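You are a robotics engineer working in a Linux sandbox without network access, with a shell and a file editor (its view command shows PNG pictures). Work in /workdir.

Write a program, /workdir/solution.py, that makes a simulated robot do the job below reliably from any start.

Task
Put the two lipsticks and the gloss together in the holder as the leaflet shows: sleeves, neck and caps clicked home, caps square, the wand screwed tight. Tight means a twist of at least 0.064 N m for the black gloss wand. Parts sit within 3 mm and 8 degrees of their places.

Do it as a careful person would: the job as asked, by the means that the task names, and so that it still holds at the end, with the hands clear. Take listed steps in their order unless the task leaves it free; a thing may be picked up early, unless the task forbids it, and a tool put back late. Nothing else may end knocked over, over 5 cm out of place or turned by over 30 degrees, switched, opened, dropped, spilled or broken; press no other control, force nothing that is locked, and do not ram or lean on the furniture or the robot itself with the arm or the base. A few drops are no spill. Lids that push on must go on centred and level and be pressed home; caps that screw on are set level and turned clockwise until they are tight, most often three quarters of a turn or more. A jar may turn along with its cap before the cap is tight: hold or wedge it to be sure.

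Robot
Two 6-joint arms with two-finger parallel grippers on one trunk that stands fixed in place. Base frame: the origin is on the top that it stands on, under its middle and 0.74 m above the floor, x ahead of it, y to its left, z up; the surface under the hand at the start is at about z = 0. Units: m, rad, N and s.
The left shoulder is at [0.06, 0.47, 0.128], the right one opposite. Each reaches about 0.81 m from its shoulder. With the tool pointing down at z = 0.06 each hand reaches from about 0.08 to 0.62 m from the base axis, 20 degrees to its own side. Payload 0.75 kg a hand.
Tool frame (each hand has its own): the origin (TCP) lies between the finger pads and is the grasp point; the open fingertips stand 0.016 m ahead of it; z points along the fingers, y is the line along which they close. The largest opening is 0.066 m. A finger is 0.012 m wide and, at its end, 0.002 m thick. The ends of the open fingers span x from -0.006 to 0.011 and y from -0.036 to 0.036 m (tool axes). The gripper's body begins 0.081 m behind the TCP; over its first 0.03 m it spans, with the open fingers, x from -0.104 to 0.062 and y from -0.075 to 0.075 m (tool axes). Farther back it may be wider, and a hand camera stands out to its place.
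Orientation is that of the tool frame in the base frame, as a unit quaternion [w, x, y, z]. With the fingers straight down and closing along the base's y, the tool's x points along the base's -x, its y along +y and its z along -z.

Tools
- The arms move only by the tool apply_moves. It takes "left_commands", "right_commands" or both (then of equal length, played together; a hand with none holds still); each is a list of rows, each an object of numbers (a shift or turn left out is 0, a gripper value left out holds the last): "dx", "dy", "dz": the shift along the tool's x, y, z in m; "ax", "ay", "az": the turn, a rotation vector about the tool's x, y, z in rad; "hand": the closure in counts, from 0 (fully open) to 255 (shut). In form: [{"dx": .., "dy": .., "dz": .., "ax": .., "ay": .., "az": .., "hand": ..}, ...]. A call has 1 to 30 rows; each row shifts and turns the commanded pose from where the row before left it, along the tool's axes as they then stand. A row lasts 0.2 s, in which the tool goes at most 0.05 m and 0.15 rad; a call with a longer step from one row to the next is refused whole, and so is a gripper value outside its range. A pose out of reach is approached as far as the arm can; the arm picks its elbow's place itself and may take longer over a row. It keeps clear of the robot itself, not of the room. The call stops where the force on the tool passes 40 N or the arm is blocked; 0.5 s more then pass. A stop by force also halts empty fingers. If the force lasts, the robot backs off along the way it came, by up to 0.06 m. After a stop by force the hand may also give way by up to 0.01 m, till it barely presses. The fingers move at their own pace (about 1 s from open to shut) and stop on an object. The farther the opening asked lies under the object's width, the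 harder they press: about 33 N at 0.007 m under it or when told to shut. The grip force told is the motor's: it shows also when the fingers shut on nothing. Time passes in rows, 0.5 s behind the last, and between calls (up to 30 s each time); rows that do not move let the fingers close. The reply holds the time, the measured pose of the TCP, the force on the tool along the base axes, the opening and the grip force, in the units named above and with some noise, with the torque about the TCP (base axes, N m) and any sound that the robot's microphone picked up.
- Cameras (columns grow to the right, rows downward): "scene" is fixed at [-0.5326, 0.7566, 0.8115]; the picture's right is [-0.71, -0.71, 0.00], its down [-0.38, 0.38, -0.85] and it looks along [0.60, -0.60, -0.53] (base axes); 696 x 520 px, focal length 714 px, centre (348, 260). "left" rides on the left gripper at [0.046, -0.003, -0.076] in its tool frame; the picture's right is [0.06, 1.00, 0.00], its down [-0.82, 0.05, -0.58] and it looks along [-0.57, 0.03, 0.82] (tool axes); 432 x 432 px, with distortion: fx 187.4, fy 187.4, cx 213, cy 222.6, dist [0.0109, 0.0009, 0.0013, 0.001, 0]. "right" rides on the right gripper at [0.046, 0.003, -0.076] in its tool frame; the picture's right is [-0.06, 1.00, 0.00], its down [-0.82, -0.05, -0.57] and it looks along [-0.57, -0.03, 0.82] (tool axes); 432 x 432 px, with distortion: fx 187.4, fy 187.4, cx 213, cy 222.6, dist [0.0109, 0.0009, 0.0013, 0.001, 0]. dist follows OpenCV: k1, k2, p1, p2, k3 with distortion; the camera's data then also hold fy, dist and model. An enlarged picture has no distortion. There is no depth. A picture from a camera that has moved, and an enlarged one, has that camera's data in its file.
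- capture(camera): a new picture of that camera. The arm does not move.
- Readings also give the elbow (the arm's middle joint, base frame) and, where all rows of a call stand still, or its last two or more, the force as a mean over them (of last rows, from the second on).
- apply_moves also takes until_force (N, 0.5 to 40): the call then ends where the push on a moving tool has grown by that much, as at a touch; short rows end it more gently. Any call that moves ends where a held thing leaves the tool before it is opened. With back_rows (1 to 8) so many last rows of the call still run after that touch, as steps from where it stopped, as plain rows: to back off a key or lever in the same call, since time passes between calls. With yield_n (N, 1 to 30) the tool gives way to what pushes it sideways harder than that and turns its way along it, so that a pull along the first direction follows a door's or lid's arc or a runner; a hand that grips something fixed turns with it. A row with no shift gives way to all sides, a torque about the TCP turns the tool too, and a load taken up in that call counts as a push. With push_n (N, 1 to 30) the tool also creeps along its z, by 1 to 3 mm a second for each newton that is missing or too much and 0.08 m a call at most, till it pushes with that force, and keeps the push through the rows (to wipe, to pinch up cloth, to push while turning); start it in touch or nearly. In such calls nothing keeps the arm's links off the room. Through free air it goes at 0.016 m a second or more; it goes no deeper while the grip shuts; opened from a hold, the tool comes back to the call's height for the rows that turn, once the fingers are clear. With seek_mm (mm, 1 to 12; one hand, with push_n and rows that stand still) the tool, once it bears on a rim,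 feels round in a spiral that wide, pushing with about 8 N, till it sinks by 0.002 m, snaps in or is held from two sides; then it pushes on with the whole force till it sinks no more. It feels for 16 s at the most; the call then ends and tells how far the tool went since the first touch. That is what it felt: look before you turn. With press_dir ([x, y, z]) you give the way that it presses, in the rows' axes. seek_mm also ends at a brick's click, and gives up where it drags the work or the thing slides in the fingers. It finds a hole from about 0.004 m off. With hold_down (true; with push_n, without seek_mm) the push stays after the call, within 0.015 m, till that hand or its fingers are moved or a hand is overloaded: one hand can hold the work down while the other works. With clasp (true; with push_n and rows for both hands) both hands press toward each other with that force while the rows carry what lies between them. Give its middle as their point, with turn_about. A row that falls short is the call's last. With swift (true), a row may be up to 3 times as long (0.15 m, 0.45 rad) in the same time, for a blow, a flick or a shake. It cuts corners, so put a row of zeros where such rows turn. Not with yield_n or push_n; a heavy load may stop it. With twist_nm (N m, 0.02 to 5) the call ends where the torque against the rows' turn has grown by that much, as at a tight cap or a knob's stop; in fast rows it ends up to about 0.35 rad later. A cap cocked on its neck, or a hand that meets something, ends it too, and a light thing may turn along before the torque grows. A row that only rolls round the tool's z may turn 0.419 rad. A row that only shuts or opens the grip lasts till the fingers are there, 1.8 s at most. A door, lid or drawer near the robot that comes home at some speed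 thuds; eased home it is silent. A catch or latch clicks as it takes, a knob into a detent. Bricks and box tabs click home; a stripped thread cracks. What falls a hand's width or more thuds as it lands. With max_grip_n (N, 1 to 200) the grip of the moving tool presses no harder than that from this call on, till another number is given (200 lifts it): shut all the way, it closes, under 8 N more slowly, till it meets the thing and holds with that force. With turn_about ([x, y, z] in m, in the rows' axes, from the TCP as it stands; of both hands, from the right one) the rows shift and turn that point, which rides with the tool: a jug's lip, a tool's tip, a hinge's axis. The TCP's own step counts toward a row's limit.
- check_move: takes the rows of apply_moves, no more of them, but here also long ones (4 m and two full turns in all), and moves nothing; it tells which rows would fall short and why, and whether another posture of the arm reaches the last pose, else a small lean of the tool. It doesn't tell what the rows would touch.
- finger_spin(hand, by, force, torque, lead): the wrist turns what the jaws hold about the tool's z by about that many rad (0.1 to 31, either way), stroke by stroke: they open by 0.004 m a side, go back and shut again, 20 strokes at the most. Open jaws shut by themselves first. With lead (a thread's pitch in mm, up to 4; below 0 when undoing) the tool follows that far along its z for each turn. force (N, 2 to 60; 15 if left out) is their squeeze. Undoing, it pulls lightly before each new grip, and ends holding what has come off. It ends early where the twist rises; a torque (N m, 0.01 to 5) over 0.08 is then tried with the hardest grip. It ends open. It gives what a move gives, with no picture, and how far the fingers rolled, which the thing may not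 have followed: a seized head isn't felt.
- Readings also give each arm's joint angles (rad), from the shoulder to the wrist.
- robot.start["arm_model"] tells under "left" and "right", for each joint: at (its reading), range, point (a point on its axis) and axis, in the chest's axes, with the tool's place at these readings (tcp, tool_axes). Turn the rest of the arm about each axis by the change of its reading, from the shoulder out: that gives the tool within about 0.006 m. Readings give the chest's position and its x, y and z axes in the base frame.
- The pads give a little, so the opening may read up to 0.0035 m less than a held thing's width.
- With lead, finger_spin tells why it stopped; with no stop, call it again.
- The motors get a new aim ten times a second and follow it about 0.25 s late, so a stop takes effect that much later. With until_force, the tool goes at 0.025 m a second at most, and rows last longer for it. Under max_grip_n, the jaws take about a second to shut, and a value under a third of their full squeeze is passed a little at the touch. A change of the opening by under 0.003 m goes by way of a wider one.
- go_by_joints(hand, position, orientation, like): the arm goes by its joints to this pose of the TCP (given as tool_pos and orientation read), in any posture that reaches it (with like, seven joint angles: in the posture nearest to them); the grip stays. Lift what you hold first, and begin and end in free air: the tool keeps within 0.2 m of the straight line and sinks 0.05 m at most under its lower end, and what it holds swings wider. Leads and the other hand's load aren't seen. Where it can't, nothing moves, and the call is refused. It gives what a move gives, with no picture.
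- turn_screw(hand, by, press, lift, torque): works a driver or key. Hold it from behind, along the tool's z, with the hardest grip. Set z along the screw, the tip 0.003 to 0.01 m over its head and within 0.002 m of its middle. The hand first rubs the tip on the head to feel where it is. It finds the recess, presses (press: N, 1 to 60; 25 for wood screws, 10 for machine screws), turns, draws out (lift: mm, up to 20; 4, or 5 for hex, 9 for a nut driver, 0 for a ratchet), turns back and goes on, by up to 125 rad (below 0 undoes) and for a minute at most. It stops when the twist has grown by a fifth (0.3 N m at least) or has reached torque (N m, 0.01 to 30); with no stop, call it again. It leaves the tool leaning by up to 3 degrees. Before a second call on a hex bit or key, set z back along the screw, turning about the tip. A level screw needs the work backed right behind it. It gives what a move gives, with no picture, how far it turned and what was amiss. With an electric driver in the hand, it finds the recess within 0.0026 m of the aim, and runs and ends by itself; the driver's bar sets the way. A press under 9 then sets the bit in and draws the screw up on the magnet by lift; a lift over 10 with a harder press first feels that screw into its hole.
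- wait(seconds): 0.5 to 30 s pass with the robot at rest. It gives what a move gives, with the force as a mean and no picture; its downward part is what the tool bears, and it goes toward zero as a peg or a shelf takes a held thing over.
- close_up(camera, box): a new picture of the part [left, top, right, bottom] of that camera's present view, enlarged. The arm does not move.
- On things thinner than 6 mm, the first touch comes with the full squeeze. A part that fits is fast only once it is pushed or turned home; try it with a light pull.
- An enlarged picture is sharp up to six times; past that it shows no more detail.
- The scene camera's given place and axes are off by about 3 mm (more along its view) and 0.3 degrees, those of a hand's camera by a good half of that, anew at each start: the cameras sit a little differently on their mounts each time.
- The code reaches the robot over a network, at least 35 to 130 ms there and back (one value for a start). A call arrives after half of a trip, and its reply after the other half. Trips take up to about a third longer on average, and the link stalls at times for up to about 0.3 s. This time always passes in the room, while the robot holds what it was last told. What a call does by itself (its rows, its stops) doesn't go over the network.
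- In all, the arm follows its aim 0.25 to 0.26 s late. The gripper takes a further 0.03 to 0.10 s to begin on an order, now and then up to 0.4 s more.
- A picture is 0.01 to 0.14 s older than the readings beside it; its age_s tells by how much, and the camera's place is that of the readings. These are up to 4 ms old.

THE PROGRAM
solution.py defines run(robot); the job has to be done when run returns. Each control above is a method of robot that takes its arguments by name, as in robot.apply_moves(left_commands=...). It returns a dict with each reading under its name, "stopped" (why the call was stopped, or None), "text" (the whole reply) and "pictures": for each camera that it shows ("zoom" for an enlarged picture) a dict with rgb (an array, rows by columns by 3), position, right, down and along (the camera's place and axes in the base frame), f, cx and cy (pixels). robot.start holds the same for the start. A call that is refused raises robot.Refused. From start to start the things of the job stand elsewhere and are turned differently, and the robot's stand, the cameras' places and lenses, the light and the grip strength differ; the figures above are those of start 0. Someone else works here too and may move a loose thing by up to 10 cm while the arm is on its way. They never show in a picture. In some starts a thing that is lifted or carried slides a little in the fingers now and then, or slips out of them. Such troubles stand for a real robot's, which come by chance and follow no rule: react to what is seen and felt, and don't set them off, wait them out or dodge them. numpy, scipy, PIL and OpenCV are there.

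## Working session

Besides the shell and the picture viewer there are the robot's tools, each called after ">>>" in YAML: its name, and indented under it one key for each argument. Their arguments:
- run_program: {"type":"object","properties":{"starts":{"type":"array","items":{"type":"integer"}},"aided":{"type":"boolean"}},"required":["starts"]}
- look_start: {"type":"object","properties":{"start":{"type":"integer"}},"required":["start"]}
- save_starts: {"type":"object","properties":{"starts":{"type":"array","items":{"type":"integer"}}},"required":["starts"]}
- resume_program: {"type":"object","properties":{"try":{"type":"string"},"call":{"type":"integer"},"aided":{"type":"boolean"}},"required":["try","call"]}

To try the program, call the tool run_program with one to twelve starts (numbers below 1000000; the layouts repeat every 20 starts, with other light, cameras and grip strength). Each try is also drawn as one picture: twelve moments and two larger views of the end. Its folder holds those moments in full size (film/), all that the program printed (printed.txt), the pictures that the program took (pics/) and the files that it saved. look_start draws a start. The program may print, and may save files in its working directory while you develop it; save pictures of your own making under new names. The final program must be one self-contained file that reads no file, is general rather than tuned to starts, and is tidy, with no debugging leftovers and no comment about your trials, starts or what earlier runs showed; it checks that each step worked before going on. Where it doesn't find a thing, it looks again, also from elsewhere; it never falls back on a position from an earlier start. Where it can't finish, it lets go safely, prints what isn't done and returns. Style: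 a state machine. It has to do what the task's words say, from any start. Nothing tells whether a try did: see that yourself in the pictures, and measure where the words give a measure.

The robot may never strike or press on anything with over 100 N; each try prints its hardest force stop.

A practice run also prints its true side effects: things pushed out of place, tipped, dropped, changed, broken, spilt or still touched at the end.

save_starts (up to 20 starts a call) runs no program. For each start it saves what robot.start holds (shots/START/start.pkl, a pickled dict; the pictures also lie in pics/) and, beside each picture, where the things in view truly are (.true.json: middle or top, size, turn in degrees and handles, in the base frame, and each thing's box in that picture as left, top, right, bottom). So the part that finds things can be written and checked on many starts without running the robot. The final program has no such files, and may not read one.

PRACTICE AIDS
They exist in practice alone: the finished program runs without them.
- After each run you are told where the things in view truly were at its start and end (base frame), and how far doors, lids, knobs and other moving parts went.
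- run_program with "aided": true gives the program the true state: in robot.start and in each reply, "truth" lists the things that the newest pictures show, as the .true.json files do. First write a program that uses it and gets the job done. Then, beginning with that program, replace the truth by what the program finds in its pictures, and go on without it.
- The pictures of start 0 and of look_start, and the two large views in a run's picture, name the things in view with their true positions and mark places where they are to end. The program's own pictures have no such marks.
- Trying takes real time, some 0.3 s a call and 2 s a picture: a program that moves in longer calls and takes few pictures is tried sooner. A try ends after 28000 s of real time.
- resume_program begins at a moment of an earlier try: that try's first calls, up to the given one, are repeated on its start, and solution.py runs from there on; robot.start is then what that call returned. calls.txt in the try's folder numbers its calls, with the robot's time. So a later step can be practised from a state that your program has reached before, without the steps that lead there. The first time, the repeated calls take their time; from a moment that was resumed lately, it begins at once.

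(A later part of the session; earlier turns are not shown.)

>>> run_program:
  starts: [262,268,269,270,251,253]
  aided: true

```text
start 262: the program ran to its end; ended at 316 s after 257 calls; force stops 0; side effects: none; picture: runs/037_start262/film.png
truly, at the start (base frame, m): garnet lipstick case middle [0.372, 0.2, 0.02], turned 31.0 degrees; garnet lipstick bullet middle [0.37, -0.122, 0.026], turned 139.0 degrees; petal lipstick case middle [0.127, -0.021, 0.012], turned -28.0 degrees; petal lipstick bullet middle [0.153, 0.103, 0.018], turned -139.0 degrees; coral gloss tube middle [0.438, -0.183, 0.033], turned -152.0 degrees; gold twist sleeve middle [0.386, 0.028, 0.032], turned 132.0 degrees; garnet lipstick cap middle [0.353, 0.107, 0.034], turned 89.0 degrees; silver twist sleeve middle [0.161, 0.231, 0.024], turned -112.0 degrees; petal lipstick cap middle [0.32, 0.252, 0.034], turned 81.0 degrees; white wiper neck middle [0.173, -0.062, 0.011], turned -179.0 degrees; black gloss wand middle [0.38, -0.225, 0.06], turned 90.0 degrees; steel lipstick holder middle [0.29, -0.01, 0.019], turned -90.0 degrees; green work board middle [0.3, -0.01, 0.035], turned -90.0 degrees; lip set leaflet middle [0.565, -0.01, 0.133], turned -90.0 degrees; white wash cloth middle [0.255, -0.442, 0.019]
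truly, at the end (base frame, m): garnet lipstick case middle [0.372, 0.2, 0.02], turned 31.0 degrees; garnet lipstick bullet middle [0.37, -0.122, 0.026], turned 139.0 degrees; petal lipstick case middle [0.127, -0.021, 0.012], turned -28.0 degrees; petal lipstick bullet middle [0.153, 0.103, 0.018], turned -139.0 degrees; coral gloss tube middle [0.29, -0.068, 0.051], turned 88.0 degrees; gold twist sleeve middle [0.386, 0.028, 0.032], turned 132.0 degrees; garnet lipstick cap middle [0.353, 0.107, 0.034], turned 89.0 degrees; silver twist sleeve middle [0.161, 0.231, 0.024], turned -112.0 degrees; petal lipstick cap middle [0.32, 0.252, 0.034], turned 81.0 degrees; black gloss wand middle [0.29, -0.068, 0.078], turned -44.0 degrees; white wash cloth middle [0.255, -0.442, 0.019]; lilac tray middle [0.39, -0.705, 0.018], turned -90.0 degrees
off (3.5, 0) w 18.4 [-4.1 -0.9  2.4] []
The set is together.

start 268: the program ran to its end; ended at 289 s after 249 calls; force stops 0; side effects: none; picture: runs/037_start268/film.png
truly, at the start (base frame, m): garnet lipstick case middle [0.26, 0.247, 0.02], turned 140.0 degrees; garnet lipstick bullet middle [0.481, -0.023, 0.018], turned 65.0 degrees; petal lipstick case middle [0.399, 0.196, 0.02], turned -55.0 degrees; petal lipstick bullet middle [0.439, -0.297, 0.018], turned 9.0 degrees; coral gloss tube middle [0.272, 0.08, 0.041], turned 8.0 degrees; gold twist sleeve middle [0.219, 0.133, 0.024], turned 55.0 degrees; garnet lipstick cap middle [0.422, 0.056, 0.034], turned -90.0 degrees; silver twist sleeve middle [0.177, -0.028, 0.024], turned 155.0 degrees; petal lipstick cap middle [0.312, 0.179, 0.034], turned 136.0 degrees; white wiper neck middle [0.303, -0.242, 0.019], turned 173.0 degrees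; black gloss wand middle [0.43, -0.225, 0.06], turned 90.0 degrees; steel lipstick holder middle [0.34, -0.01, 0.019], turned -90.0 degrees; green work board middle [0.35, -0.01, 0.035], turned -90.0 degrees; lip set leaflet middle [0.613, -0.032, 0.133], turned -91.0 degrees
truly, at the end (base frame, m): garnet lipstick case middle [0.26, 0.247, 0.02], turned 140.0 degrees; garnet lipstick bullet middle [0.481, -0.023, 0.018], turned 65.0 degrees; petal lipstick case middle [0.399, 0.196, 0.02], turned -55.0 degrees; petal lipstick bullet middle [0.439, -0.297, 0.018], turned 9.0 degrees; coral gloss tube middle [0.34, -0.068, 0.051], turned -92.0 degrees; gold twist sleeve middle [0.219, 0.133, 0.024], turned 55.0 degrees; garnet lipstick cap middle [0.422, 0.056, 0.034], turned -90.0 degrees; silver twist sleeve middle [0.177, -0.028, 0.024], turned 155.0 degrees; petal lipstick cap middle [0.312, 0.179, 0.034], turned 136.0 degrees; black gloss wand middle [0.34, -0.068, 0.078], turned -34.0 degrees; white wash cloth middle [0.305, -0.442, 0.019]; lilac tray middle [0.44, -0.705, 0.018], turned -90.0 degrees; lip set leaflet middle [0.613, -0.032, 0.133], turned -91.0 degrees
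off (0, 3.5) w 18.9 [-0.5  2.5 -0.3] []
The set is together.

start 269: the program ran to its end; ended at 295 s after 244 calls; force stops 0; side effects: none; picture: runs/037_start269/film.png
truly, at the start (base frame, m): garnet lipstick case middle [0.188, 0.07, 0.02], turned -36.0 degrees; garnet lipstick bullet middle [0.444, 0.023, 0.018], turned 106.0 degrees; petal lipstick case middle [0.383, -0.012, 0.02], turned -32.0 degrees; petal lipstick bullet middle [0.381, -0.084, 0.026], turned 132.0 degrees; coral gloss tube middle [0.365, -0.273, 0.041], turned 158.0 degrees; gold twist sleeve middle [0.416, 0.268, 0.024], turned 42.0 degrees; garnet lipstick cap middle [0.396, 0.107, 0.034], turned -46.0 degrees; silver twist sleeve middle [0.407, 0.048, 0.032], turned -87.0 degrees; petal lipstick cap middle [0.191, 0.121, 0.034], turned 122.0 degrees; white wiper neck middle [0.436, -0.017, 0.011], turned -164.0 degrees; black gloss wand middle [0.38, -0.225, 0.06], turned 90.0 degrees; steel lipstick holder middle [0.29, -0.01, 0.019], turned -90.0 degrees; green work board middle [0.3, -0.01, 0.035], turned -90.0 degrees; lip set leaflet middle [0.565, -0.01, 0.133], turned -90.0 degrees; white wash cloth middle [0.255, -0.442, 0.019]
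truly, at the end (base frame, m): garnet lipstick case middle [0.188, 0.07, 0.02], turned -36.0 degrees; garnet lipstick bullet middle [0.444, 0.023, 0.018], turned 106.0 degrees; petal lipstick case middle [0.383, -0.012, 0.02], turned -32.0 degrees; petal lipstick bullet middle [0.381, -0.084, 0.026], turned 132.0 degrees; coral gloss tube middle [0.29, -0.068, 0.051], turned 89.0 degrees; gold twist sleeve middle [0.416, 0.268, 0.024], turned 42.0 degrees; garnet lipstick cap middle [0.396, 0.107, 0.034], turned -46.0 degrees; silver twist sleeve middle [0.407, 0.048, 0.032], turned -87.0 degrees; petal lipstick cap middle [0.191, 0.121, 0.034], turned 122.0 degrees; black gloss wand middle [0.29, -0.068, 0.078], turned -31.0 degrees; white wash cloth middle [0.255, -0.442, 0.019]; lilac tray middle [0.39, -0.705, 0.018], turned -90.0 degrees
off (-3.5, 0) w 18.4 [2.9 0.6 1.9] []
The set is together.

start 270: the program ran to its end; ended at 325 s after 245 calls; force stops 0; side effects: none; picture: runs/037_start270/film.png
truly, at the start (base frame, m): garnet lipstick case middle [0.472, 0.279, 0.012], turned -175.0 degrees; garnet lipstick bullet middle [0.482, -0.048, 0.018], turned 113.0 degrees; petal lipstick case middle [0.339, 0.302, 0.012], turned 52.0 degrees; petal lipstick bullet middle [0.192, -0.186, 0.018], turned -33.0 degrees; coral gloss tube middle [0.486, -0.253, 0.033], turned 106.0 degrees; gold twist sleeve middle [0.415, -0.038, 0.032], turned 28.0 degrees; garnet lipstick cap middle [0.261, -0.075, 0.034], turned 99.0 degrees; silver twist sleeve middle [0.482, 0.181, 0.024], turned 74.0 degrees; petal lipstick cap middle [0.214, 0.22, 0.026], turned -69.0 degrees; white wiper neck middle [0.491, -0.146, 0.011], turned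 -144.0 degrees; black gloss wand middle [0.43, -0.225, 0.06], turned 90.0 degrees; steel lipstick holder middle [0.34, -0.01, 0.019], turned -90.0 degrees; green work board middle [0.35, -0.01, 0.035], turned -90.0 degrees; lip set leaflet middle [0.615, -0.01, 0.133], turned -90.0 degrees; white wash cloth middle [0.305, -0.442, 0.019]
truly, at the end (base frame, m): garnet lipstick case middle [0.472, 0.279, 0.012], turned -175.0 degrees; garnet lipstick bullet middle [0.482, -0.048, 0.018], turned 113.0 degrees; petal lipstick case middle [0.339, 0.302, 0.012], turned 52.0 degrees; petal lipstick bullet middle [0.192, -0.186, 0.018], turned -33.0 degrees; coral gloss tube middle [0.34, -0.068, 0.051], turned -2.0 degrees; gold twist sleeve middle [0.415, -0.038, 0.032], turned 28.0 degrees; garnet lipstick cap middle [0.261, -0.075, 0.034], turned 99.0 degrees; silver twist sleeve middle [0.482, 0.181, 0.024], turned 74.0 degrees; petal lipstick cap middle [0.214, 0.22, 0.026], turned -69.0 degrees; black gloss wand middle [0.34, -0.068, 0.078], turned -17.0 degrees; white wash cloth middle [0.305, -0.442, 0.019]; lilac tray middle [0.44, -0.705, 0.018], turned -90.0 degrees
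off (0, -3.5) w 18.3 [ 1.1 -1.9  1. ] []
The set is together.

start 251: the program ran to its end; ended at 299 s after 259 calls; force stops 0; side effects: none; picture: runs/037_start251/film.png
truly, at the start (base frame, m): garnet lipstick case middle [0.304, 0.147, 0.02], turned 122.0 degrees; garnet lipstick bullet middle [0.267, -0.002, 0.026], turned 125.0 degrees; petal lipstick case middle [0.13, -0.053, 0.012], turned 163.0 degrees; petal lipstick bullet middle [0.284, 0.036, 0.026], turned -163.0 degrees; coral gloss tube middle [0.499, -0.345, 0.033], turned -154.0 degrees; gold twist sleeve middle [0.468, 0.008, 0.032], turned 39.0 degrees; garnet lipstick cap middle [0.467, 0.227, 0.026], turned 133.0 degrees; silver twist sleeve middle [0.337, 0.237, 0.024], turned -149.0 degrees; petal lipstick cap middle [0.299, 0.076, 0.034], turned -136.0 degrees; white wiper neck middle [0.217, -0.126, 0.011], turned -152.0 degrees; black gloss wand middle [0.43, -0.275, 0.06], turned 90.0 degrees; steel lipstick holder middle [0.34, -0.06, 0.019], turned -90.0 degrees; green work board middle [0.35, -0.06, 0.035], turned -90.0 degrees; lip set leaflet middle [0.598, 0.043, 0.133], turned -91.0 degrees; white wash cloth middle [0.305, -0.492, 0.019]
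truly, at the end (base frame, m): garnet lipstick case middle [0.304, 0.147, 0.02], turned 122.0 degrees; garnet lipstick bullet middle [0.267, -0.002, 0.026], turned 125.0 degrees; petal lipstick case middle [0.13, -0.053, 0.012], turned 163.0 degrees; petal lipstick bullet middle [0.284, 0.036, 0.026], turned -163.0 degrees; coral gloss tube middle [0.34, -0.118, 0.051], turned 178.0 degrees; gold twist sleeve middle [0.468, 0.008, 0.032], turned 39.0 degrees; garnet lipstick cap middle [0.467, 0.227, 0.026], turned 133.0 degrees; silver twist sleeve middle [0.337, 0.237, 0.024], turned -149.0 degrees; petal lipstick cap middle [0.299, 0.076, 0.034], turned -136.0 degrees; black gloss wand middle [0.34, -0.118, 0.078], turned -21.0 degrees; white wash cloth middle [0.305, -0.492, 0.019]; lilac tray middle [0.44, -0.755, 0.018], turned -90.0 degrees; lip set leaflet middle [0.598, 0.043, 0.133], turned -91.0 degrees; white tray middle [0.125, -0.712, 0.018], turned -90.0 degrees
off (0, 0) w 18.4 [1.4 0.7 2.1] []
The set is together.

start 253: the program ran to its end; ended at 300 s after 253 calls; force stops 0; side effects: none; picture: runs/037_start253/film.png
truly, at the start (base frame, m): garnet lipstick case middle [0.207, -0.025, 0.02], turned -39.0 degrees; garnet lipstick bullet middle [0.138, -0.038, 0.018], turned -73.0 degrees; petal lipstick case middle [0.436, 0.011, 0.012], turned -66.0 degrees; petal lipstick bullet middle [0.223, 0.075, 0.026], turned -167.0 degrees; coral gloss tube middle [0.276, -0.199, 0.041], turned -79.0 degrees; gold twist sleeve middle [0.161, -0.084, 0.024], turned -179.0 degrees; garnet lipstick cap middle [0.247, 0.329, 0.026], turned -146.0 degrees; silver twist sleeve middle [0.378, -0.036, 0.032], turned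 -55.0 degrees; petal lipstick cap middle [0.15, 0.141, 0.026], turned 120.0 degrees; white wiper neck middle [0.183, 0.085, 0.019], turned -53.0 degrees; black gloss wand middle [0.38, -0.225, 0.06], turned 90.0 degrees; steel lipstick holder middle [0.29, -0.01, 0.019], turned -90.0 degrees; green work board middle [0.3, -0.01, 0.035], turned -90.0 degrees; lip set leaflet middle [0.565, -0.01, 0.133], turned -90.0 degrees; white wash cloth middle [0.255, -0.442, 0.019]
truly, at the end (base frame, m): garnet lipstick case middle [0.207, -0.025, 0.02], turned -39.0 degrees; garnet lipstick bullet middle [0.138, -0.038, 0.018], turned -73.0 degrees; petal lipstick case middle [0.436, 0.011, 0.012], turned -66.0 degrees; petal lipstick bullet middle [0.223, 0.075, 0.026], turned -167.0 degrees; coral gloss tube middle [0.29, -0.068, 0.051], turned -92.0 degrees; gold twist sleeve middle [0.161, -0.084, 0.024], turned -179.0 degrees; garnet lipstick cap middle [0.247, 0.329, 0.026], turned -146.0 degrees; silver twist sleeve middle [0.378, -0.036, 0.032], turned -55.0 degrees; petal lipstick cap middle [0.15, 0.141, 0.026], turned 120.0 degrees; black gloss wand middle [0.29, -0.068, 0.078], turned -53.0 degrees; white wash cloth middle [0.255, -0.442, 0.019]
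off (0, 0) w 18.3 [ 0.1 -0.5  2.7] []
The set is together.
```

```bash
cd /workdir; for s in 262 268 269 270 251 253; do echo == $s; grep -E "thread|twist_nm|seek|stopped|^\[.*screw" runs/037_start$s/trace.txt | cut -c1-120 | sed 's/stopped: stopped in//; s/; the comm.*//'; grep refind runs/037_start$s/trace.txt | tail -1 | cut -c1-140; grep " stroke" runs/037_start$s/trace.txt | sed 's/.*\[/[/' | tr -d '\n' | tr -s ' '; echo; done
```

```text
== 262
   #98 apply_moves stopped: None heard: snap
     thread wand [-0.3 -0.   0. ] t0 y65.0 neck [-0.3 -0.   0. ] t0 y124.0 diff 301
[155 t200] screw gloss wand
   #244 apply_moves  row 3 (right hand): the torque grew by the amount asked
       stroke 13 {'twist_nm': 0.066} False [-0.1 -0.2  1.3]
     thread wand [-0.3 -0.  -4. ] t0 y-44.0 neck [-0.3 -0.   0. ] t0 y14.0 diff 302
     refind True score 0.69 shift [-0.3 -0.6 -3.6] [287.5 -71.8  78.6] tilt 0 | true tilt 0 err [ 0.4 -0.6  0.6] agree [  0  88 100] [87 83 
[0.7 0.5 1.3][1.3 0.5 1.8][-0.2 0.6 -2.4][ 0.4 0.3 -3. ][0.4 0.1 3.1][1.1 0.5 1.2][0.8 0.6 1.8][0.9 0.7 2.5][0.4 0.1 0.7][0.4 0.5 1.4][1.3 0.4 2.2][ 0.2 -0. 1.4][-0.1 -0.2 1.3][-0.5 -0.1 1.3]
== 268
   #89 apply_moves stopped: None heard: snap
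     thread wand [-0.2 -0.   0. ] t0 y65.0 neck [-0.2 -0.   0. ] t0 y166.0 diff 259
[146 t178] screw gloss wand
   #236 apply_moves  row 3 (right hand): the torque grew by the amount asked
       stroke 13 {'twist_nm': 0.066} False [0.4 0.8 1.7]
     thread wand [-0.2 -0.  -4. ] t0 y-34.0 neck [-0.2 -0.   0. ] t0 y67.0 diff 259
     refind True score 0.70 shift [-0.3 -0.5 -3.8] [341.1 -70.8  78.2] tilt 0 | true tilt 0 err [ 0.3 -0.5  0.2] agree [  0  88 100] [87 82 
[ 0.4 -0.5 0.4][ 0.3 -1.2 0.6][-0.2 -0.5 -0.4][-0.8 -1.3 -0. ][ 0.4 -1.2 0.2][-0.4 0.5 1.7][-0.8 0.7 2. ][ 1.1 -0.3 1.9][1.1 0.1 0.9][ 1.7 -0. 1.2][1.2 0.2 0.2][1.6 0.9 0.3][0.4 0.8 1.7][0.3 1.6 1.4]
== 269
   #95 apply_moves stopped: None heard: snap
     thread wand [-0.2 -0.1  0. ] t0 y66.0 neck [-0.2 -0.1  0. ] t0 y151.0 diff 275
[153 t189] screw gloss wand
   #231 apply_moves  row 3 (right hand): the torque grew by the amount asked
       stroke 13 {'twist_nm': 0.066} False [ 0.2 -0.3  1.1]
     thread wand [-0.2 -0.  -4. ] t0 y-31.0 neck [-0.2 -0.   0. ] t0 y54.0 diff 275
     refind True score 0.62 shift [ 0.1 -0.3 -3.6] [287.7 -69.4  78.6] tilt 0 | true tilt 0 err [ 0.1 -0.3  0.6] agree [ 0 84 98] [34 72  0]
[-0.1 -0.1 0.7][-0.3 -0.3 1.4][-1.1 0. 1.8][-0.4 0.3 0.6][-0.1 0.4 0.6][-0.4 0.6 1.1][-0.3 0.8 1.1][0.1 0.6 1.6][-0.1 1.1 1.2][0.7 1.6 1.6][-1.1 -0.7 0.7][ 0.6 -0.4 0.8][ 0.2 -0.3 1.1][-0.3 0.1 0.8]
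== 270
   #98 apply_moves stopped: None heard: snap
     thread wand [-0.2  0.   0. ] t0 y64.0 neck [-0.2  0.   0. ] t0 y78.0 diff 346
[158 t216] screw gloss wand
   #232 apply_moves  row 3 (right hand): the torque grew by the amount asked
       stroke 13 {'twist_nm': 0.066} False [ 0.1  0.2 -0.1]
     thread wand [-0.2  0.1 -4. ] t0 y-17.0 neck [-0.2  0.1  0. ] t0 y-4.0 diff 347
     refind True score 0.68 shift [-0.2 -0.4 -3.5] [336.  -70.6  78.4] tilt 0 | true tilt 0 err [ 0.2 -0.8  0.4] agree [ 0 83 98] [50 78  0]
[0.4 0.1 1.7][1.1 0.3 1.9][0.9 0.2 0.8][0.4 0.1 1.6][0.1 0.4 2.7][0. 0.4 3.5][ 0.5 0.5 -0. ][0.3 0.3 0.4][0.8 0.5 1. ][0.5 0.6 1.4][0.7 0.6 2.1][-0.4 0.1 -0.2][ 0.1 0.2 -0.1][ 0.2 0.6 -0.5]
== 251
   #96 apply_moves stopped: None heard: snap
     thread wand [-0.1  0.   0. ] t0 y74.0 neck [-0.1  0.   0. ] t0 y150.0 diff 284
[157 t188] screw gloss wand
   #245 apply_moves  row 3 (right hand): the torque grew by the amount asked
       stroke 13 {'twist_nm': 0.066} False [0.5 1.4 1.4]
     thread wand [-0.1  0.1 -4. ] t0 y-21.0 neck [-0.1  0.1  0. ] t0 y56.0 diff 283
     refind True score 0.69 shift [-0.  -0.3 -3.6] [ 338.3 -121.5   78.5] tilt 0 | true tilt 0 err [ 0.1 -0.2  0.5] agree [ 0 73 96] [77 87 
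[ 0.2 -0.1 -0.2][0.3 0.8 0.9][0.6 1.6 2. ][-0.8 0.8 0.4][-0.5 1.6 1.6][2.3 1.6 1.7][0.7 1.8 1.6][0.2 0.9 0.3][1.1 2. 2.1][ 0.4 0.9 -1.5][ 0.7 1.4 -0.5][0.1 1. 0.9][0.5 1.4 1.4][ 0.1 0.2 -0.6]
== 253
   #98 apply_moves stopped: None heard: snap
     thread wand [-0.1  0.1  0. ] t0 y58.0 neck [-0.1  0.1  0. ] t0 y159.0 diff 259
[159 t194] screw gloss wand
   #239 apply_moves  row 3 (right hand): the torque grew by the amount asked
       stroke 13 {'twist_nm': 0.066} False [0.4 0.7 2.9]
     thread wand [-0.1  0.1 -4. ] t0 y-53.0 neck [-0.1  0.1  0. ] t0 y48.0 diff 259
     refind True score 0.70 shift [-0.2 -0.4 -3.5] [291.7 -66.7  78.5] tilt 0 | true tilt 0 err [-0.2 -0.6  0.5] agree [ 0 73 96] [76 83  0]
[0.1 0.5 3.3][ 0.3 -1.6 -0.6][ 0.6 -0.8 0. ][ 0.7 -1.5 0.3][ 0.1 -0.3 0.2][ 0.1 -0.1 1.8][ 0.5 -0.5 1.9][ 1.3 -1. 1.7][0.6 0.1 1.3][0.6 0.3 3.1][-0.1 0.8 1.1][0.5 0.8 1.7][0.4 0.7 2.9][ 0.7 -0.4 -0.2]
```

```bash
cd /workdir; ls; cat mk.sh; wc -l src/*.py; ls dev; cat dev/env.sh
```

```text
__pycache__
data
dev
mk.sh
pics
runs
shots
solution.py
src
start0
truth_all.txt
#!/bin/bash
# mk.sh [dev files]: builds solution.py
cd /workdir
cat src/[a-z]_*.py "$@" > solution.py
python3 -m py_compile solution.py && wc -l solution.py
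  170 src/a_geometry.py
   93 src/b_shapes.py
  136 src/b_solids.py
  239 src/c_vision.py
   98 src/d_calibration.py
  174 src/e_arm.py
  171 src/f_scene.py
  271 src/g_finding.py
  290 src/h_planning.py
  413 src/z_job.py
 2055 total
an1.py
an2.py
an3.py
an4.py
an5.py
base0.py
base17.py
blob.py
data.py
dumps.py
ed.py
env.sh
ex1.py
ex10.py
ex11.py
ex12.py
ex13.py
ex2.py
ex20.py
ex21.py
ex22.py
ex23.py
ex24.py
ex25.py
ex3.py
ex4.py
ex5.py
ex6.py
ex7.py
ex8.py
ex9.py
ins.py
j1.py
j2.py
j3.py
j4.py
j5.py
j6.py
lib.py
mkthaw.py
plot.py
rect.py
sheet.py
src_v1
src_v2
t1.py
t10.py
t11.py
t12.py
t13.py
t14.py
t15.py
t16.py
t17.py
t18.py
t19.py
t2.py
t20.py
t21.py
t22.py
t23.py
t24.py
t3.py
t4.py
t5.py
t6.py
t7.py
t8.py
t9.py
thaw.py
trace.py
vis0.py
xbase.py
export OMP_NUM_THREADS=1 OPENBLAS_NUM_THREADS=1 MALLOC_TRIM_THRESHOLD_=2000000000 MALLOC_MMAP_THRESHOLD_=2000000000
```

```bash
cd /workdir; cat src/a_geometry.py src/b_shapes.py src/b_solids.py
```

```text
"""Puts the two lipsticks and the gloss together in their holder.

The hands' cameras calibrate both arms against the work board and find the parts by fitting
models of them to edges and colours. A state machine then takes the parts in the leaflet's order:
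it looks, plans a grasp, picks, stands a part up or passes it on where needed, inserts it and
checks the result.
"""
import copy
import itertools
import re
from collections import Counter
from dataclasses import dataclass, field
from functools import cached_property

import cv2
import numpy as np
from scipy import ndimage
from scipy.spatial.transform import Rotation

MM = 1e-3
DEG = np.pi / 180
UP = np.array([0.0, 0.0, 1.0])


# ---------------------------------------------------------------------------- poses

def dot(a, b):
    return np.einsum("...i,...i", a, b)


def unit(v):
    return v / np.sqrt(dot(v, v) + 1e-24)[..., None]


def turn(vector):
    """The rotation matrix of a rotation vector."""
    return cv2.Rodrigues(np.asarray(vector, float))[0]


def turn_vector(R):
    return Rotation.from_matrix(R).as_rotvec()


def about_axis(angle, first, second):
    R = np.tile(np.eye(3), np.shape(angle) + (1, 1))
    R[..., first, first] = R[..., second, second] = np.cos(angle)
    R[..., second, first] = np.sin(angle)
    R[..., first, second] = -R[..., second, first]
    return R


def about_z(angle):
    return about_axis(angle, 0, 1)


def about_y(angle):
    return about_axis(angle, 2, 0)


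def pose(position=(0, 0, 0), R=np.eye(3)):
    """A pose, or a stack of them."""
    T = np.tile(np.eye(4), np.broadcast_shapes(np.shape(position)[:-1], R.shape[:-2]) + (1, 1))
    T[..., :3, 3], T[..., :3, :3] = position, R
    return T


def inverse(T):
    return np.linalg.inv(T)


def carry(T, points):
    return (np.reshape(points, (-1, 3)) @ T[:3, :3].T + T[:3, 3]).reshape(np.shape(points))


def carry_each(poses, points):
    """The points under each of a stack of poses."""
    return points @ poses[:, :3, :3].transpose(0, 2, 1) + poses[:, None, :3, 3]


def nudged(T, step):
    """The pose shifted and turned along its own axes by six numbers."""
    return T @ pose(step[:3], turn(step[3:6]))


def shifted(T, shift):
    return pose(T[:3, 3] + shift, T[:3, :3])


def between(A, B, share):
    swing = turn_vector(A[:3, :3].T @ B[:3, :3])
    return pose(A[:3, 3] + share * (B[:3, 3] - A[:3, 3]), A[:3, :3] @ turn(share * swing))


def flat_pose(x, y, yaw):
    return pose((x, y, 0), about_z(yaw))


def distance(A, B):
    return np.linalg.norm(A[:3, 3] - B[:3, 3])


def angle_between(a, b):
    return np.arccos(np.clip(a @ b, -1, 1))


def wrapped(angle, period=2 * np.pi):
    return (angle + period / 2) % period - period / 2


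def tool_axes(heading, tilt=0.0):
    """Fingers down, the camera looking along the heading; a tilt swings the fingers that way."""
    return about_z(heading) @ about_y(np.pi - tilt)


# ---------------------------------------------------------------------------- arm geometry

UPPER_ARM, FOREARM, HAND_LENGTH, ELBOW_CRANK = 0.3059, 0.3, 0.1998, 0.196
JOINT_LOW = np.array([-2.0, -1.6, 0.5, -2.4, 0.3, -2.9])
JOINT_HIGH = np.array([2.6, 1.15, 2.9, 2.4, 2.12, 2.9])


class Linkage:
    """Waist, shoulder, elbow, forearm roll, wrist pitch and wrist roll of one arm."""

    def __init__(self, shoulder):
        self.shoulder = np.asarray(shoulder)
        self.sense = -np.sign(shoulder[1])

    def links(self, q):
        """The elbow, the wrist, the forearm's axes and the tool's axes, for joint angles or a stack of them."""
        q = np.moveaxis(q, -1, 0)
        waist = about_z(self.sense * q[0])
        forearm = waist @ about_y(q[1] + q[2])
        elbow = self.shoulder + UPPER_ARM * (waist @ about_y(q[1] + ELBOW_CRANK))[..., 2]
        tool = forearm @ about_z(self.sense * q[3]) @ about_y(q[4]) @ about_z(self.sense * q[5])
        return elbow, elbow + FOREARM * forearm[..., 2], forearm, tool

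    def tool(self, q):
        _, wrist, _, axes = self.links(q)
        return pose(wrist + HAND_LENGTH * axes[..., 2], axes)

    def joints(self, T):
        """The joint angles for a tool pose or a stack of them; out of reach, those of the stretched arm."""
        x, y, z = np.moveaxis(T[..., :3, 3] - HAND_LENGTH * T[..., :3, 2] - self.shoulder, -1, 0)
        span, azimuth, lean = np.sqrt(x * x + y * y + z * z), np.arctan2(y, x), np.arctan2(np.hypot(x, y), z)
        excess = UPPER_ARM ** 2 - FOREARM ** 2
        upper = lean - np.arccos(np.clip((span ** 2 + excess) / (2 * UPPER_ARM * span), -1, 1)) - ELBOW_CRANK
        fore = lean + np.arccos(np.clip((span ** 2 - excess) / (2 * FOREARM * span), -1, 1))
        M = about_y(-fore) @ about_z(-azimuth) @ T[..., :3, :3]
        return np.stack([self.sense * azimuth, upper, fore - upper,
                         self.sense * np.arctan2(M[..., 1, 2], M[..., 0, 2]), np.arccos(np.clip(M[..., 2, 2], -1, 1)),
                         self.sense * np.arctan2(M[..., 2, 1], -M[..., 2, 0])], -1)

    def torques(self, q, point, force):
        """The joint torques that a force at a point of the hand makes."""
        elbow, wrist, forearm, tool = self.links(q)
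        pitch_axis = (forearm @ about_z(self.sense * q[3]))[:, 1]
        axes = np.array([self.sense * UP, forearm[:, 1], forearm[:, 1],
                         self.sense * forearm[:, 2], pitch_axis, self.sense * tool[:, 2]])
        origins = np.array([self.shoulder, self.shoulder, elbow, wrist, wrist, wrist])
        return (np.cross(point - origins, force) * axes).sum(1)

    def weight(self, q):
        """The joint torques of the arm's own weight."""
        elbow, wrist, forearm, tool = self.links(q)
        outward = np.cross(forearm[:, 1], UP)
        load = self.torques(q, wrist + tool @ (-0.01, 0, 0.075), -8.8 * UP)
        load[1:3] += 1.0 * forearm[:, 2] @ outward
        load[1] += 11.6 * (elbow - self.shoulder) @ outward
        return load


# ---------------------------------------------------------------------------- shapes

GREEN_INSIDE, GREEN_OUTSIDE, PAPER_INSIDE = (-1, 1, 0), (1, -1, 0), (-0.6, 0, 1)
BRIGHT_INSIDE, DARK_INSIDE, RED_INSIDE = (0.3, 0.1, 0.2), (-0.2, -0.2, -0.2), (1, -0.5, -0.5)


def rectangle_edges(x, y, z, size_x, size_y, step, corner, contrast):
    """Rows of point, tangent and contrast round a level rectangle; lengths in mm."""
    rows = []
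    for nx, ny in ((1, 0), (0, 1), (-1, 0), (0, -1)):
        half = (size_y if nx else size_x) / 2 - corner
        for s in np.linspace(-half, half, max(2, int(2 * half / step) + 1)):
            point = (x + nx * size_x / 2 - ny * s, y + ny * size_y / 2 + nx * s, z)
            rows.append([*np.multiply(point, MM), -ny, nx, 0, *contrast])
    return rows


def circle_edges(x, y, z, radius, contrast):
    return [[(x + radius * np.cos(a)) * MM, (y + radius * np.sin(a)) * MM, z * MM,
             -np.sin(a), np.cos(a), 0, *contrast] for a in np.arange(12) * np.pi / 6]


class Drawing:
    """Fixed edges with a known change of colour across them; the first rows are the bold ones."""

    def __init__(self, bold, fine=()):
        self.rows = np.array([*bold, *fine], float)
        self.bold = len(bold)

    def edges(self, eye, coarse):
        rows = self.rows[:self.bold] if coarse else self.rows
        return rows[:, :3], rows[:, 3:6], rows[:, 6:]


def block(x, y, top, size_x, size_y):
    """A box that stands on the table, as its pose and half sizes; lengths in mm."""
    return pose(np.array([x, y, top / 2]) * MM), np.array([size_x, size_y, top]) * MM / 2


BOX_CORNERS = np.array(list(itertools.product((-1, 1), repeat=3)))
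BOARD_TOP, HOLDER_TOP = 8 * MM, 30 * MM
BOARD_SLAB = block(0, 0, 8, 240, 540)
BOARD_BLOCKS = [block(0, 182, 24, 34, 116), block(-75, -182, 24, 34, 116), block(5, -152, 24, 30, 30),
                block(80, -215, 70, 28, 28)]
BOARD = Drawing(
    rectangle_edges(0, 0, 7.2, 240, 539.8, 10, 15, GREEN_INSIDE)
    + rectangle_edges(0, 182, 24, 34.1, 116, 6, 4, BRIGHT_INSIDE)
    + rectangle_edges(-75, -182, 24, 34.1, 116, 6, 4, BRIGHT_INSIDE)
    + rectangle_edges(5, -152, 24, 30.1, 30.1, 6, 4, BRIGHT_INSIDE),
    [row for x, y, radius in ((0, 153, 8.45), (0, 211, 8.45), (-75, -153, 6.6), (-75, -211, 6.6), (5, -152, 6.6))
     for row in circle_edges(x, y, 24, radius, DARK_INSIDE)])

HOLDER_ON_BOARD = np.array([-10 * MM, 0, 0])
HOLDER_BLOCK = block(0, 0, 30, 70, 184)
HOLDER_LABELS = pose(np.array([-25, 0, 30]) * MM), np.array([7, 83, 0]) * MM
POCKET_PITCH = 58
HOLDER = Drawing(
    rectangle_edges(0, 0, 30, 70, 184.2, 4, 4, GREEN_OUTSIDE),
    [row for k, mouth in ((1, 24.1), (0, 24.1), (-1, 21.3))
     for row in rectangle_edges(0, k * POCKET_PITCH, 30, mouth, mouth, 5, 4, DARK_INSIDE)
     + rectangle_edges(-25, k * POCKET_PITCH, 30, 13.2, 47.4, 3, 2, RED_INSIDE)])

LEAFLET_WIDTH, LEAFLET_HEIGHT, LEAFLET_LEAN = 420 * MM, 265 * MM, 0.51
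LEAFLET_SLOPE = np.array([LEAFLET_LEAN, 0, 1])
LEAFLET = Drawing(
    [[2 * MM, y, 2 * MM, 0, -1, 0, *PAPER_INSIDE] for y in np.linspace(-0.2, 0.2, 41)]
    + [[*(z * LEAFLET_SLOPE + (0, side * LEAFLET_WIDTH / 2, 0)), *(-side * unit(LEAFLET_SLOPE)), *PAPER_INSIDE]
       for z in np.linspace(0.006, 0.06, 10) for side in (1, -1)])

FINGER_TIP = np.array([3.6, 0, 16]) * MM
FULL_OPENING = 66 * MM


def finger_section(back, opening):
    """The corners of the +y finger's section, that many mm behind its tip: outer, then inner."""
    near, far = 8.5 + 0.2 * back, -1.3 - 0.36 * back
    inner, outer = 0.1 * back, min(2.25 + 0.44 * back, 25)
    corners = np.array([[near, outer], [far, outer], [far, inner], [near, inner]])
    return np.c_[corners, np.full(4, 16 - back)] * MM + (0, opening / 2, 0)


def finger_drawing(opening):
    """The fingertips' outline as the hand's own camera sees it."""
    tip, root = finger_section(0, opening), finger_section(24, opening)
    rows = []
    for start, end, count in ((root[0], tip[0], 10), (tip[3], tip[2], 5), (tip[2], root[2], 10)):
        for share in np.linspace(0.15, 0.85, count):
            point, tangent = start + share * (end - start), unit(end - start)
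            rows.append([*point, *tangent, *DARK_INSIDE])
            rows.append([*point * (1, -1, 1), *tangent * (-1, 1, -1), *DARK_INSIDE])
    return Drawing(rows)


class Solid:
    """A part's shape: sections (bottom, top, width) along z from its foot, in mm, square or round.

    bores are the widths and heights of its openings, slant is the slope of a cut top,
    ridges are the heights of a thread's turns, and lying are the tilts at which it rests on its side.
    """

    def __init__(self, sections, square=False, bores=(), slant=0.0, ridges=(), lying=(90,)):
        self.sections = np.array(sections, float) * MM
        self.square, self.slant, self.rests = square, slant, np.array([0, 180, *lying]) * DEG
        self.length, self.width = self.sections[:, 1].max(), self.sections[:, 2].max()
        rows = [[*(self.sections[-1, 2] / 2 * out + z * MM * UP), *np.cross(UP, out), *out, *out, 3 * MM, 0.5]
                for z in ridges for out in compass(12)]
        self.texture, flanks = len(rows), []
        for bottom, top, width in self.sections:
            rows += (self.box_rows if square else self.rim_rows)(bottom, top, width / 2)
            heights, step = spaced(bottom, top - slant * width / 2, 5 * MM)
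            flanks += [(z, width / 2, side, step) for z in heights for side in (1, -1) if not square]
        for width, z in np.reshape(bores, (-1, 2)) * MM:
            radius, facing = width / 2, UP if z > 0 else -UP
            rows += [[*(radius * out + z * UP), *np.cross(UP, out), *facing, *facing, radius * np.pi / 6, 2.2]
                     for out in compass(12)]
        self.rows, self.flanks = np.array(rows), np.array(flanks).reshape(-1, 4)
        self.skin, self.hull = self.surface(4 * MM), self.surface(12 * MM)
        self.core = np.array([0.3 * width * out + z * UP for bottom, top, width in self.sections if width > 8 * MM
                              for z in spaced(bottom, top - slant * width / 2, 12 * MM)[0] for out in compass(4)])
        self.middle = (self.core[0, 2] + self.core[-1, 2]) / 2 * UP

    @staticmethod
    def box_rows(bottom, top, half):
        """Rows of point, tangent, both faces' normals, length and weight as an inner edge."""
        rows = []
        for out in compass(4):
            along = np.cross(UP, out)
            places, step = spaced(-half + MM, half - MM, 5 * MM)
            rows += [[*((half - EDGE_ROUNDING) * out + s * along + (z - EDGE_ROUNDING * facing) * UP), *along, *out,
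                      *(facing * UP), step, 0.4] for s in places for z, facing in ((bottom, -1), (top, 1))]
            heights, step = spaced(bottom + MM, top - MM, 6 * MM)
            rows += [[*((half - EDGE_ROUNDING) * (out + along) + z * UP), *UP, *out, *along, step, 0.3] for z in heights]
        return rows

    def rim_rows(self, bottom, top, radius):
        rows = []
        for out in compass(12):
            along = np.cross(UP, out)
            rows.append([*(radius * out + bottom * UP), *along, *out, *-UP, radius * np.pi / 6, 0.5])
            rows.append([*(radius * out + (top + self.slant * radius * (out[0] - 1)) * UP),
                         *unit(along + self.slant * along[0] * UP), *out, *unit(UP - (self.slant, 0, 0)),
                         radius * np.pi / 6, 0.5])
        return rows

    def above(self, height):
        """The same solid, showing only above that height on its axis."""
        upper = copy.copy(self)
        upper.rows, upper.core = self.rows[self.rows[:, 2] > height], self.core[self.core[:, 2] > height]
        upper.flanks = self.flanks[self.flanks[:, 0] > height]
        return upper

    def outline(self, eyes):
        """For eyes in the part's frame: the edges' points, tangents and seen lengths, and which are outline."""
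        count = len(eyes)
        sight = unit(eyes[:, None] - self.rows[:, :3])
        first, second = dot(sight, self.rows[:, 6:9]), dot(sight, self.rows[:, 9:12])
        inner = np.minimum(first, second) > 0
        weights = np.clip(8 * np.maximum(first, second), 0, 1) * np.where(inner, self.rows[:, 13], 1)
        weights *= self.rows[:, 12] * np.sqrt(1.0001 - dot(sight, self.rows[:, 3:6]) ** 2)
        points, tangents = (np.broadcast_to(self.rows[:, k:k + 3], sight.shape) for k in (0, 3))
        if not self.square:
            z, radius, side, step = self.flanks.T
            reach = np.maximum(np.hypot(eyes[:, :1], eyes[:, 1:2]), radius)
            bearing = np.arctan2(eyes[:, 1:2], eyes[:, :1]) + side * np.arccos(radius / reach)
            flank = np.stack([radius * np.cos(bearing), radius * np.sin(bearing), np.tile(z, (count, 1))], 2)
            points = np.concatenate([points, flank], 1)
            tangents = np.concatenate([tangents, np.broadcast_to(UP, flank.shape)], 1)
            weights = np.c_[weights, step * (reach - radius) / np.hypot(reach, eyes[:, 2:] - z)]
            inner = np.c_[inner, np.zeros(flank.shape[:2], bool)]
        if len(self.sections) > 1:
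            ray = eyes[:, None] - points
            for bottom, top, width in self.sections:
                for level in (bottom, top):
                    share = (level - points[..., 2]) / (ray[..., 2] + 1e-9)
                    x, y = (points[..., k] + share * ray[..., k] for k in (0, 1))
                    weights *= (share < 1e-4) | (x * x + y * y > (width / 2 - 0.4 * MM) ** 2)
        return points, tangents, weights, ~inner

    def edges(self, eye, coarse):
        points, tangents, weights, outer = (a[0] for a in self.outline(eye[None]))
        seen = (weights > 0.7 * MM) & (outer | (not coarse))
        seen[:self.texture] = False
        return points[seen], tangents[seen], None

    def surface(self, step):
        """Points all over the surface, about that far apart."""
        points = []
        for bottom, top, width in self.sections:
            ring = compass(8 * int(np.pi * width / step / 8 + 1)) * width / 2
            if self.square:
                ring *= width / 2 / np.abs(ring).max(1, keepdims=True)
            tops = top + self.slant * (ring[:, :1] - width / 2)
            points += [ring + (bottom + share * (tops - bottom)) * UP
                       for share in np.linspace(0, 1, int((top - bottom) / step) + 2)]
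            points += [ring[::2] / 2 + z * UP for z in (bottom, top - self.slant * width / 2)]
        return np.vstack(points)

    def clearance(self, points):
        """How far points in the part's frame lie outside it."""
        side = np.abs(points[..., :2]).max(-1) if self.square else np.linalg.norm(points[..., :2], axis=-1)
        gaps = []
        for bottom, top, width in self.sections:
            a, b = side - width / 2, np.abs(points[..., 2] - (bottom + top) / 2) - (top - bottom) / 2
            gaps.append(np.hypot(np.maximum(a, 0), np.maximum(b, 0)) + np.minimum(np.maximum(a, b), 0))
        return np.min(gaps, 0)


def spaced(low, high, step):
    """The middles of equal pieces of a range, and their length."""
    count = max(2, round((high - low) / step))
    return low + (np.arange(count) + 0.5) * (high - low) / count, (high - low) / count


def compass(count):
    angles = np.arange(count) * 2 * np.pi / count
    return np.stack([np.cos(angles), np.sin(angles), np.zeros(count)], 1)


EDGE_ROUNDING = 0.2 * MM
CASE = Solid([(0, 24, 22)], square=True, bores=[(16.4, 24)])
TUBE = Solid([(0, 66, 19)], square=True, bores=[(12.9, 66)])
SLEEVE = Solid([(0, 48, 15.7)], bores=[(13.5, 48)])
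BULLET = Solid([(0, 36, 11.8)], slant=0.62)
CAP = Solid([(0, 51, 22)], square=True, bores=[(17.5, 0)])
NECK = Solid([(0, 8, 12), (8, 12, 18), (12, 22, 12.4)], bores=[(7, 0), (9.9, 22)], ridges=(15, 17.5, 20),
             lying=(70, 90, 105))
WAND = Solid([(0, 10, 5), (10, 54, 3.4), (54, 88, 19)], lying=(83, 90))
```

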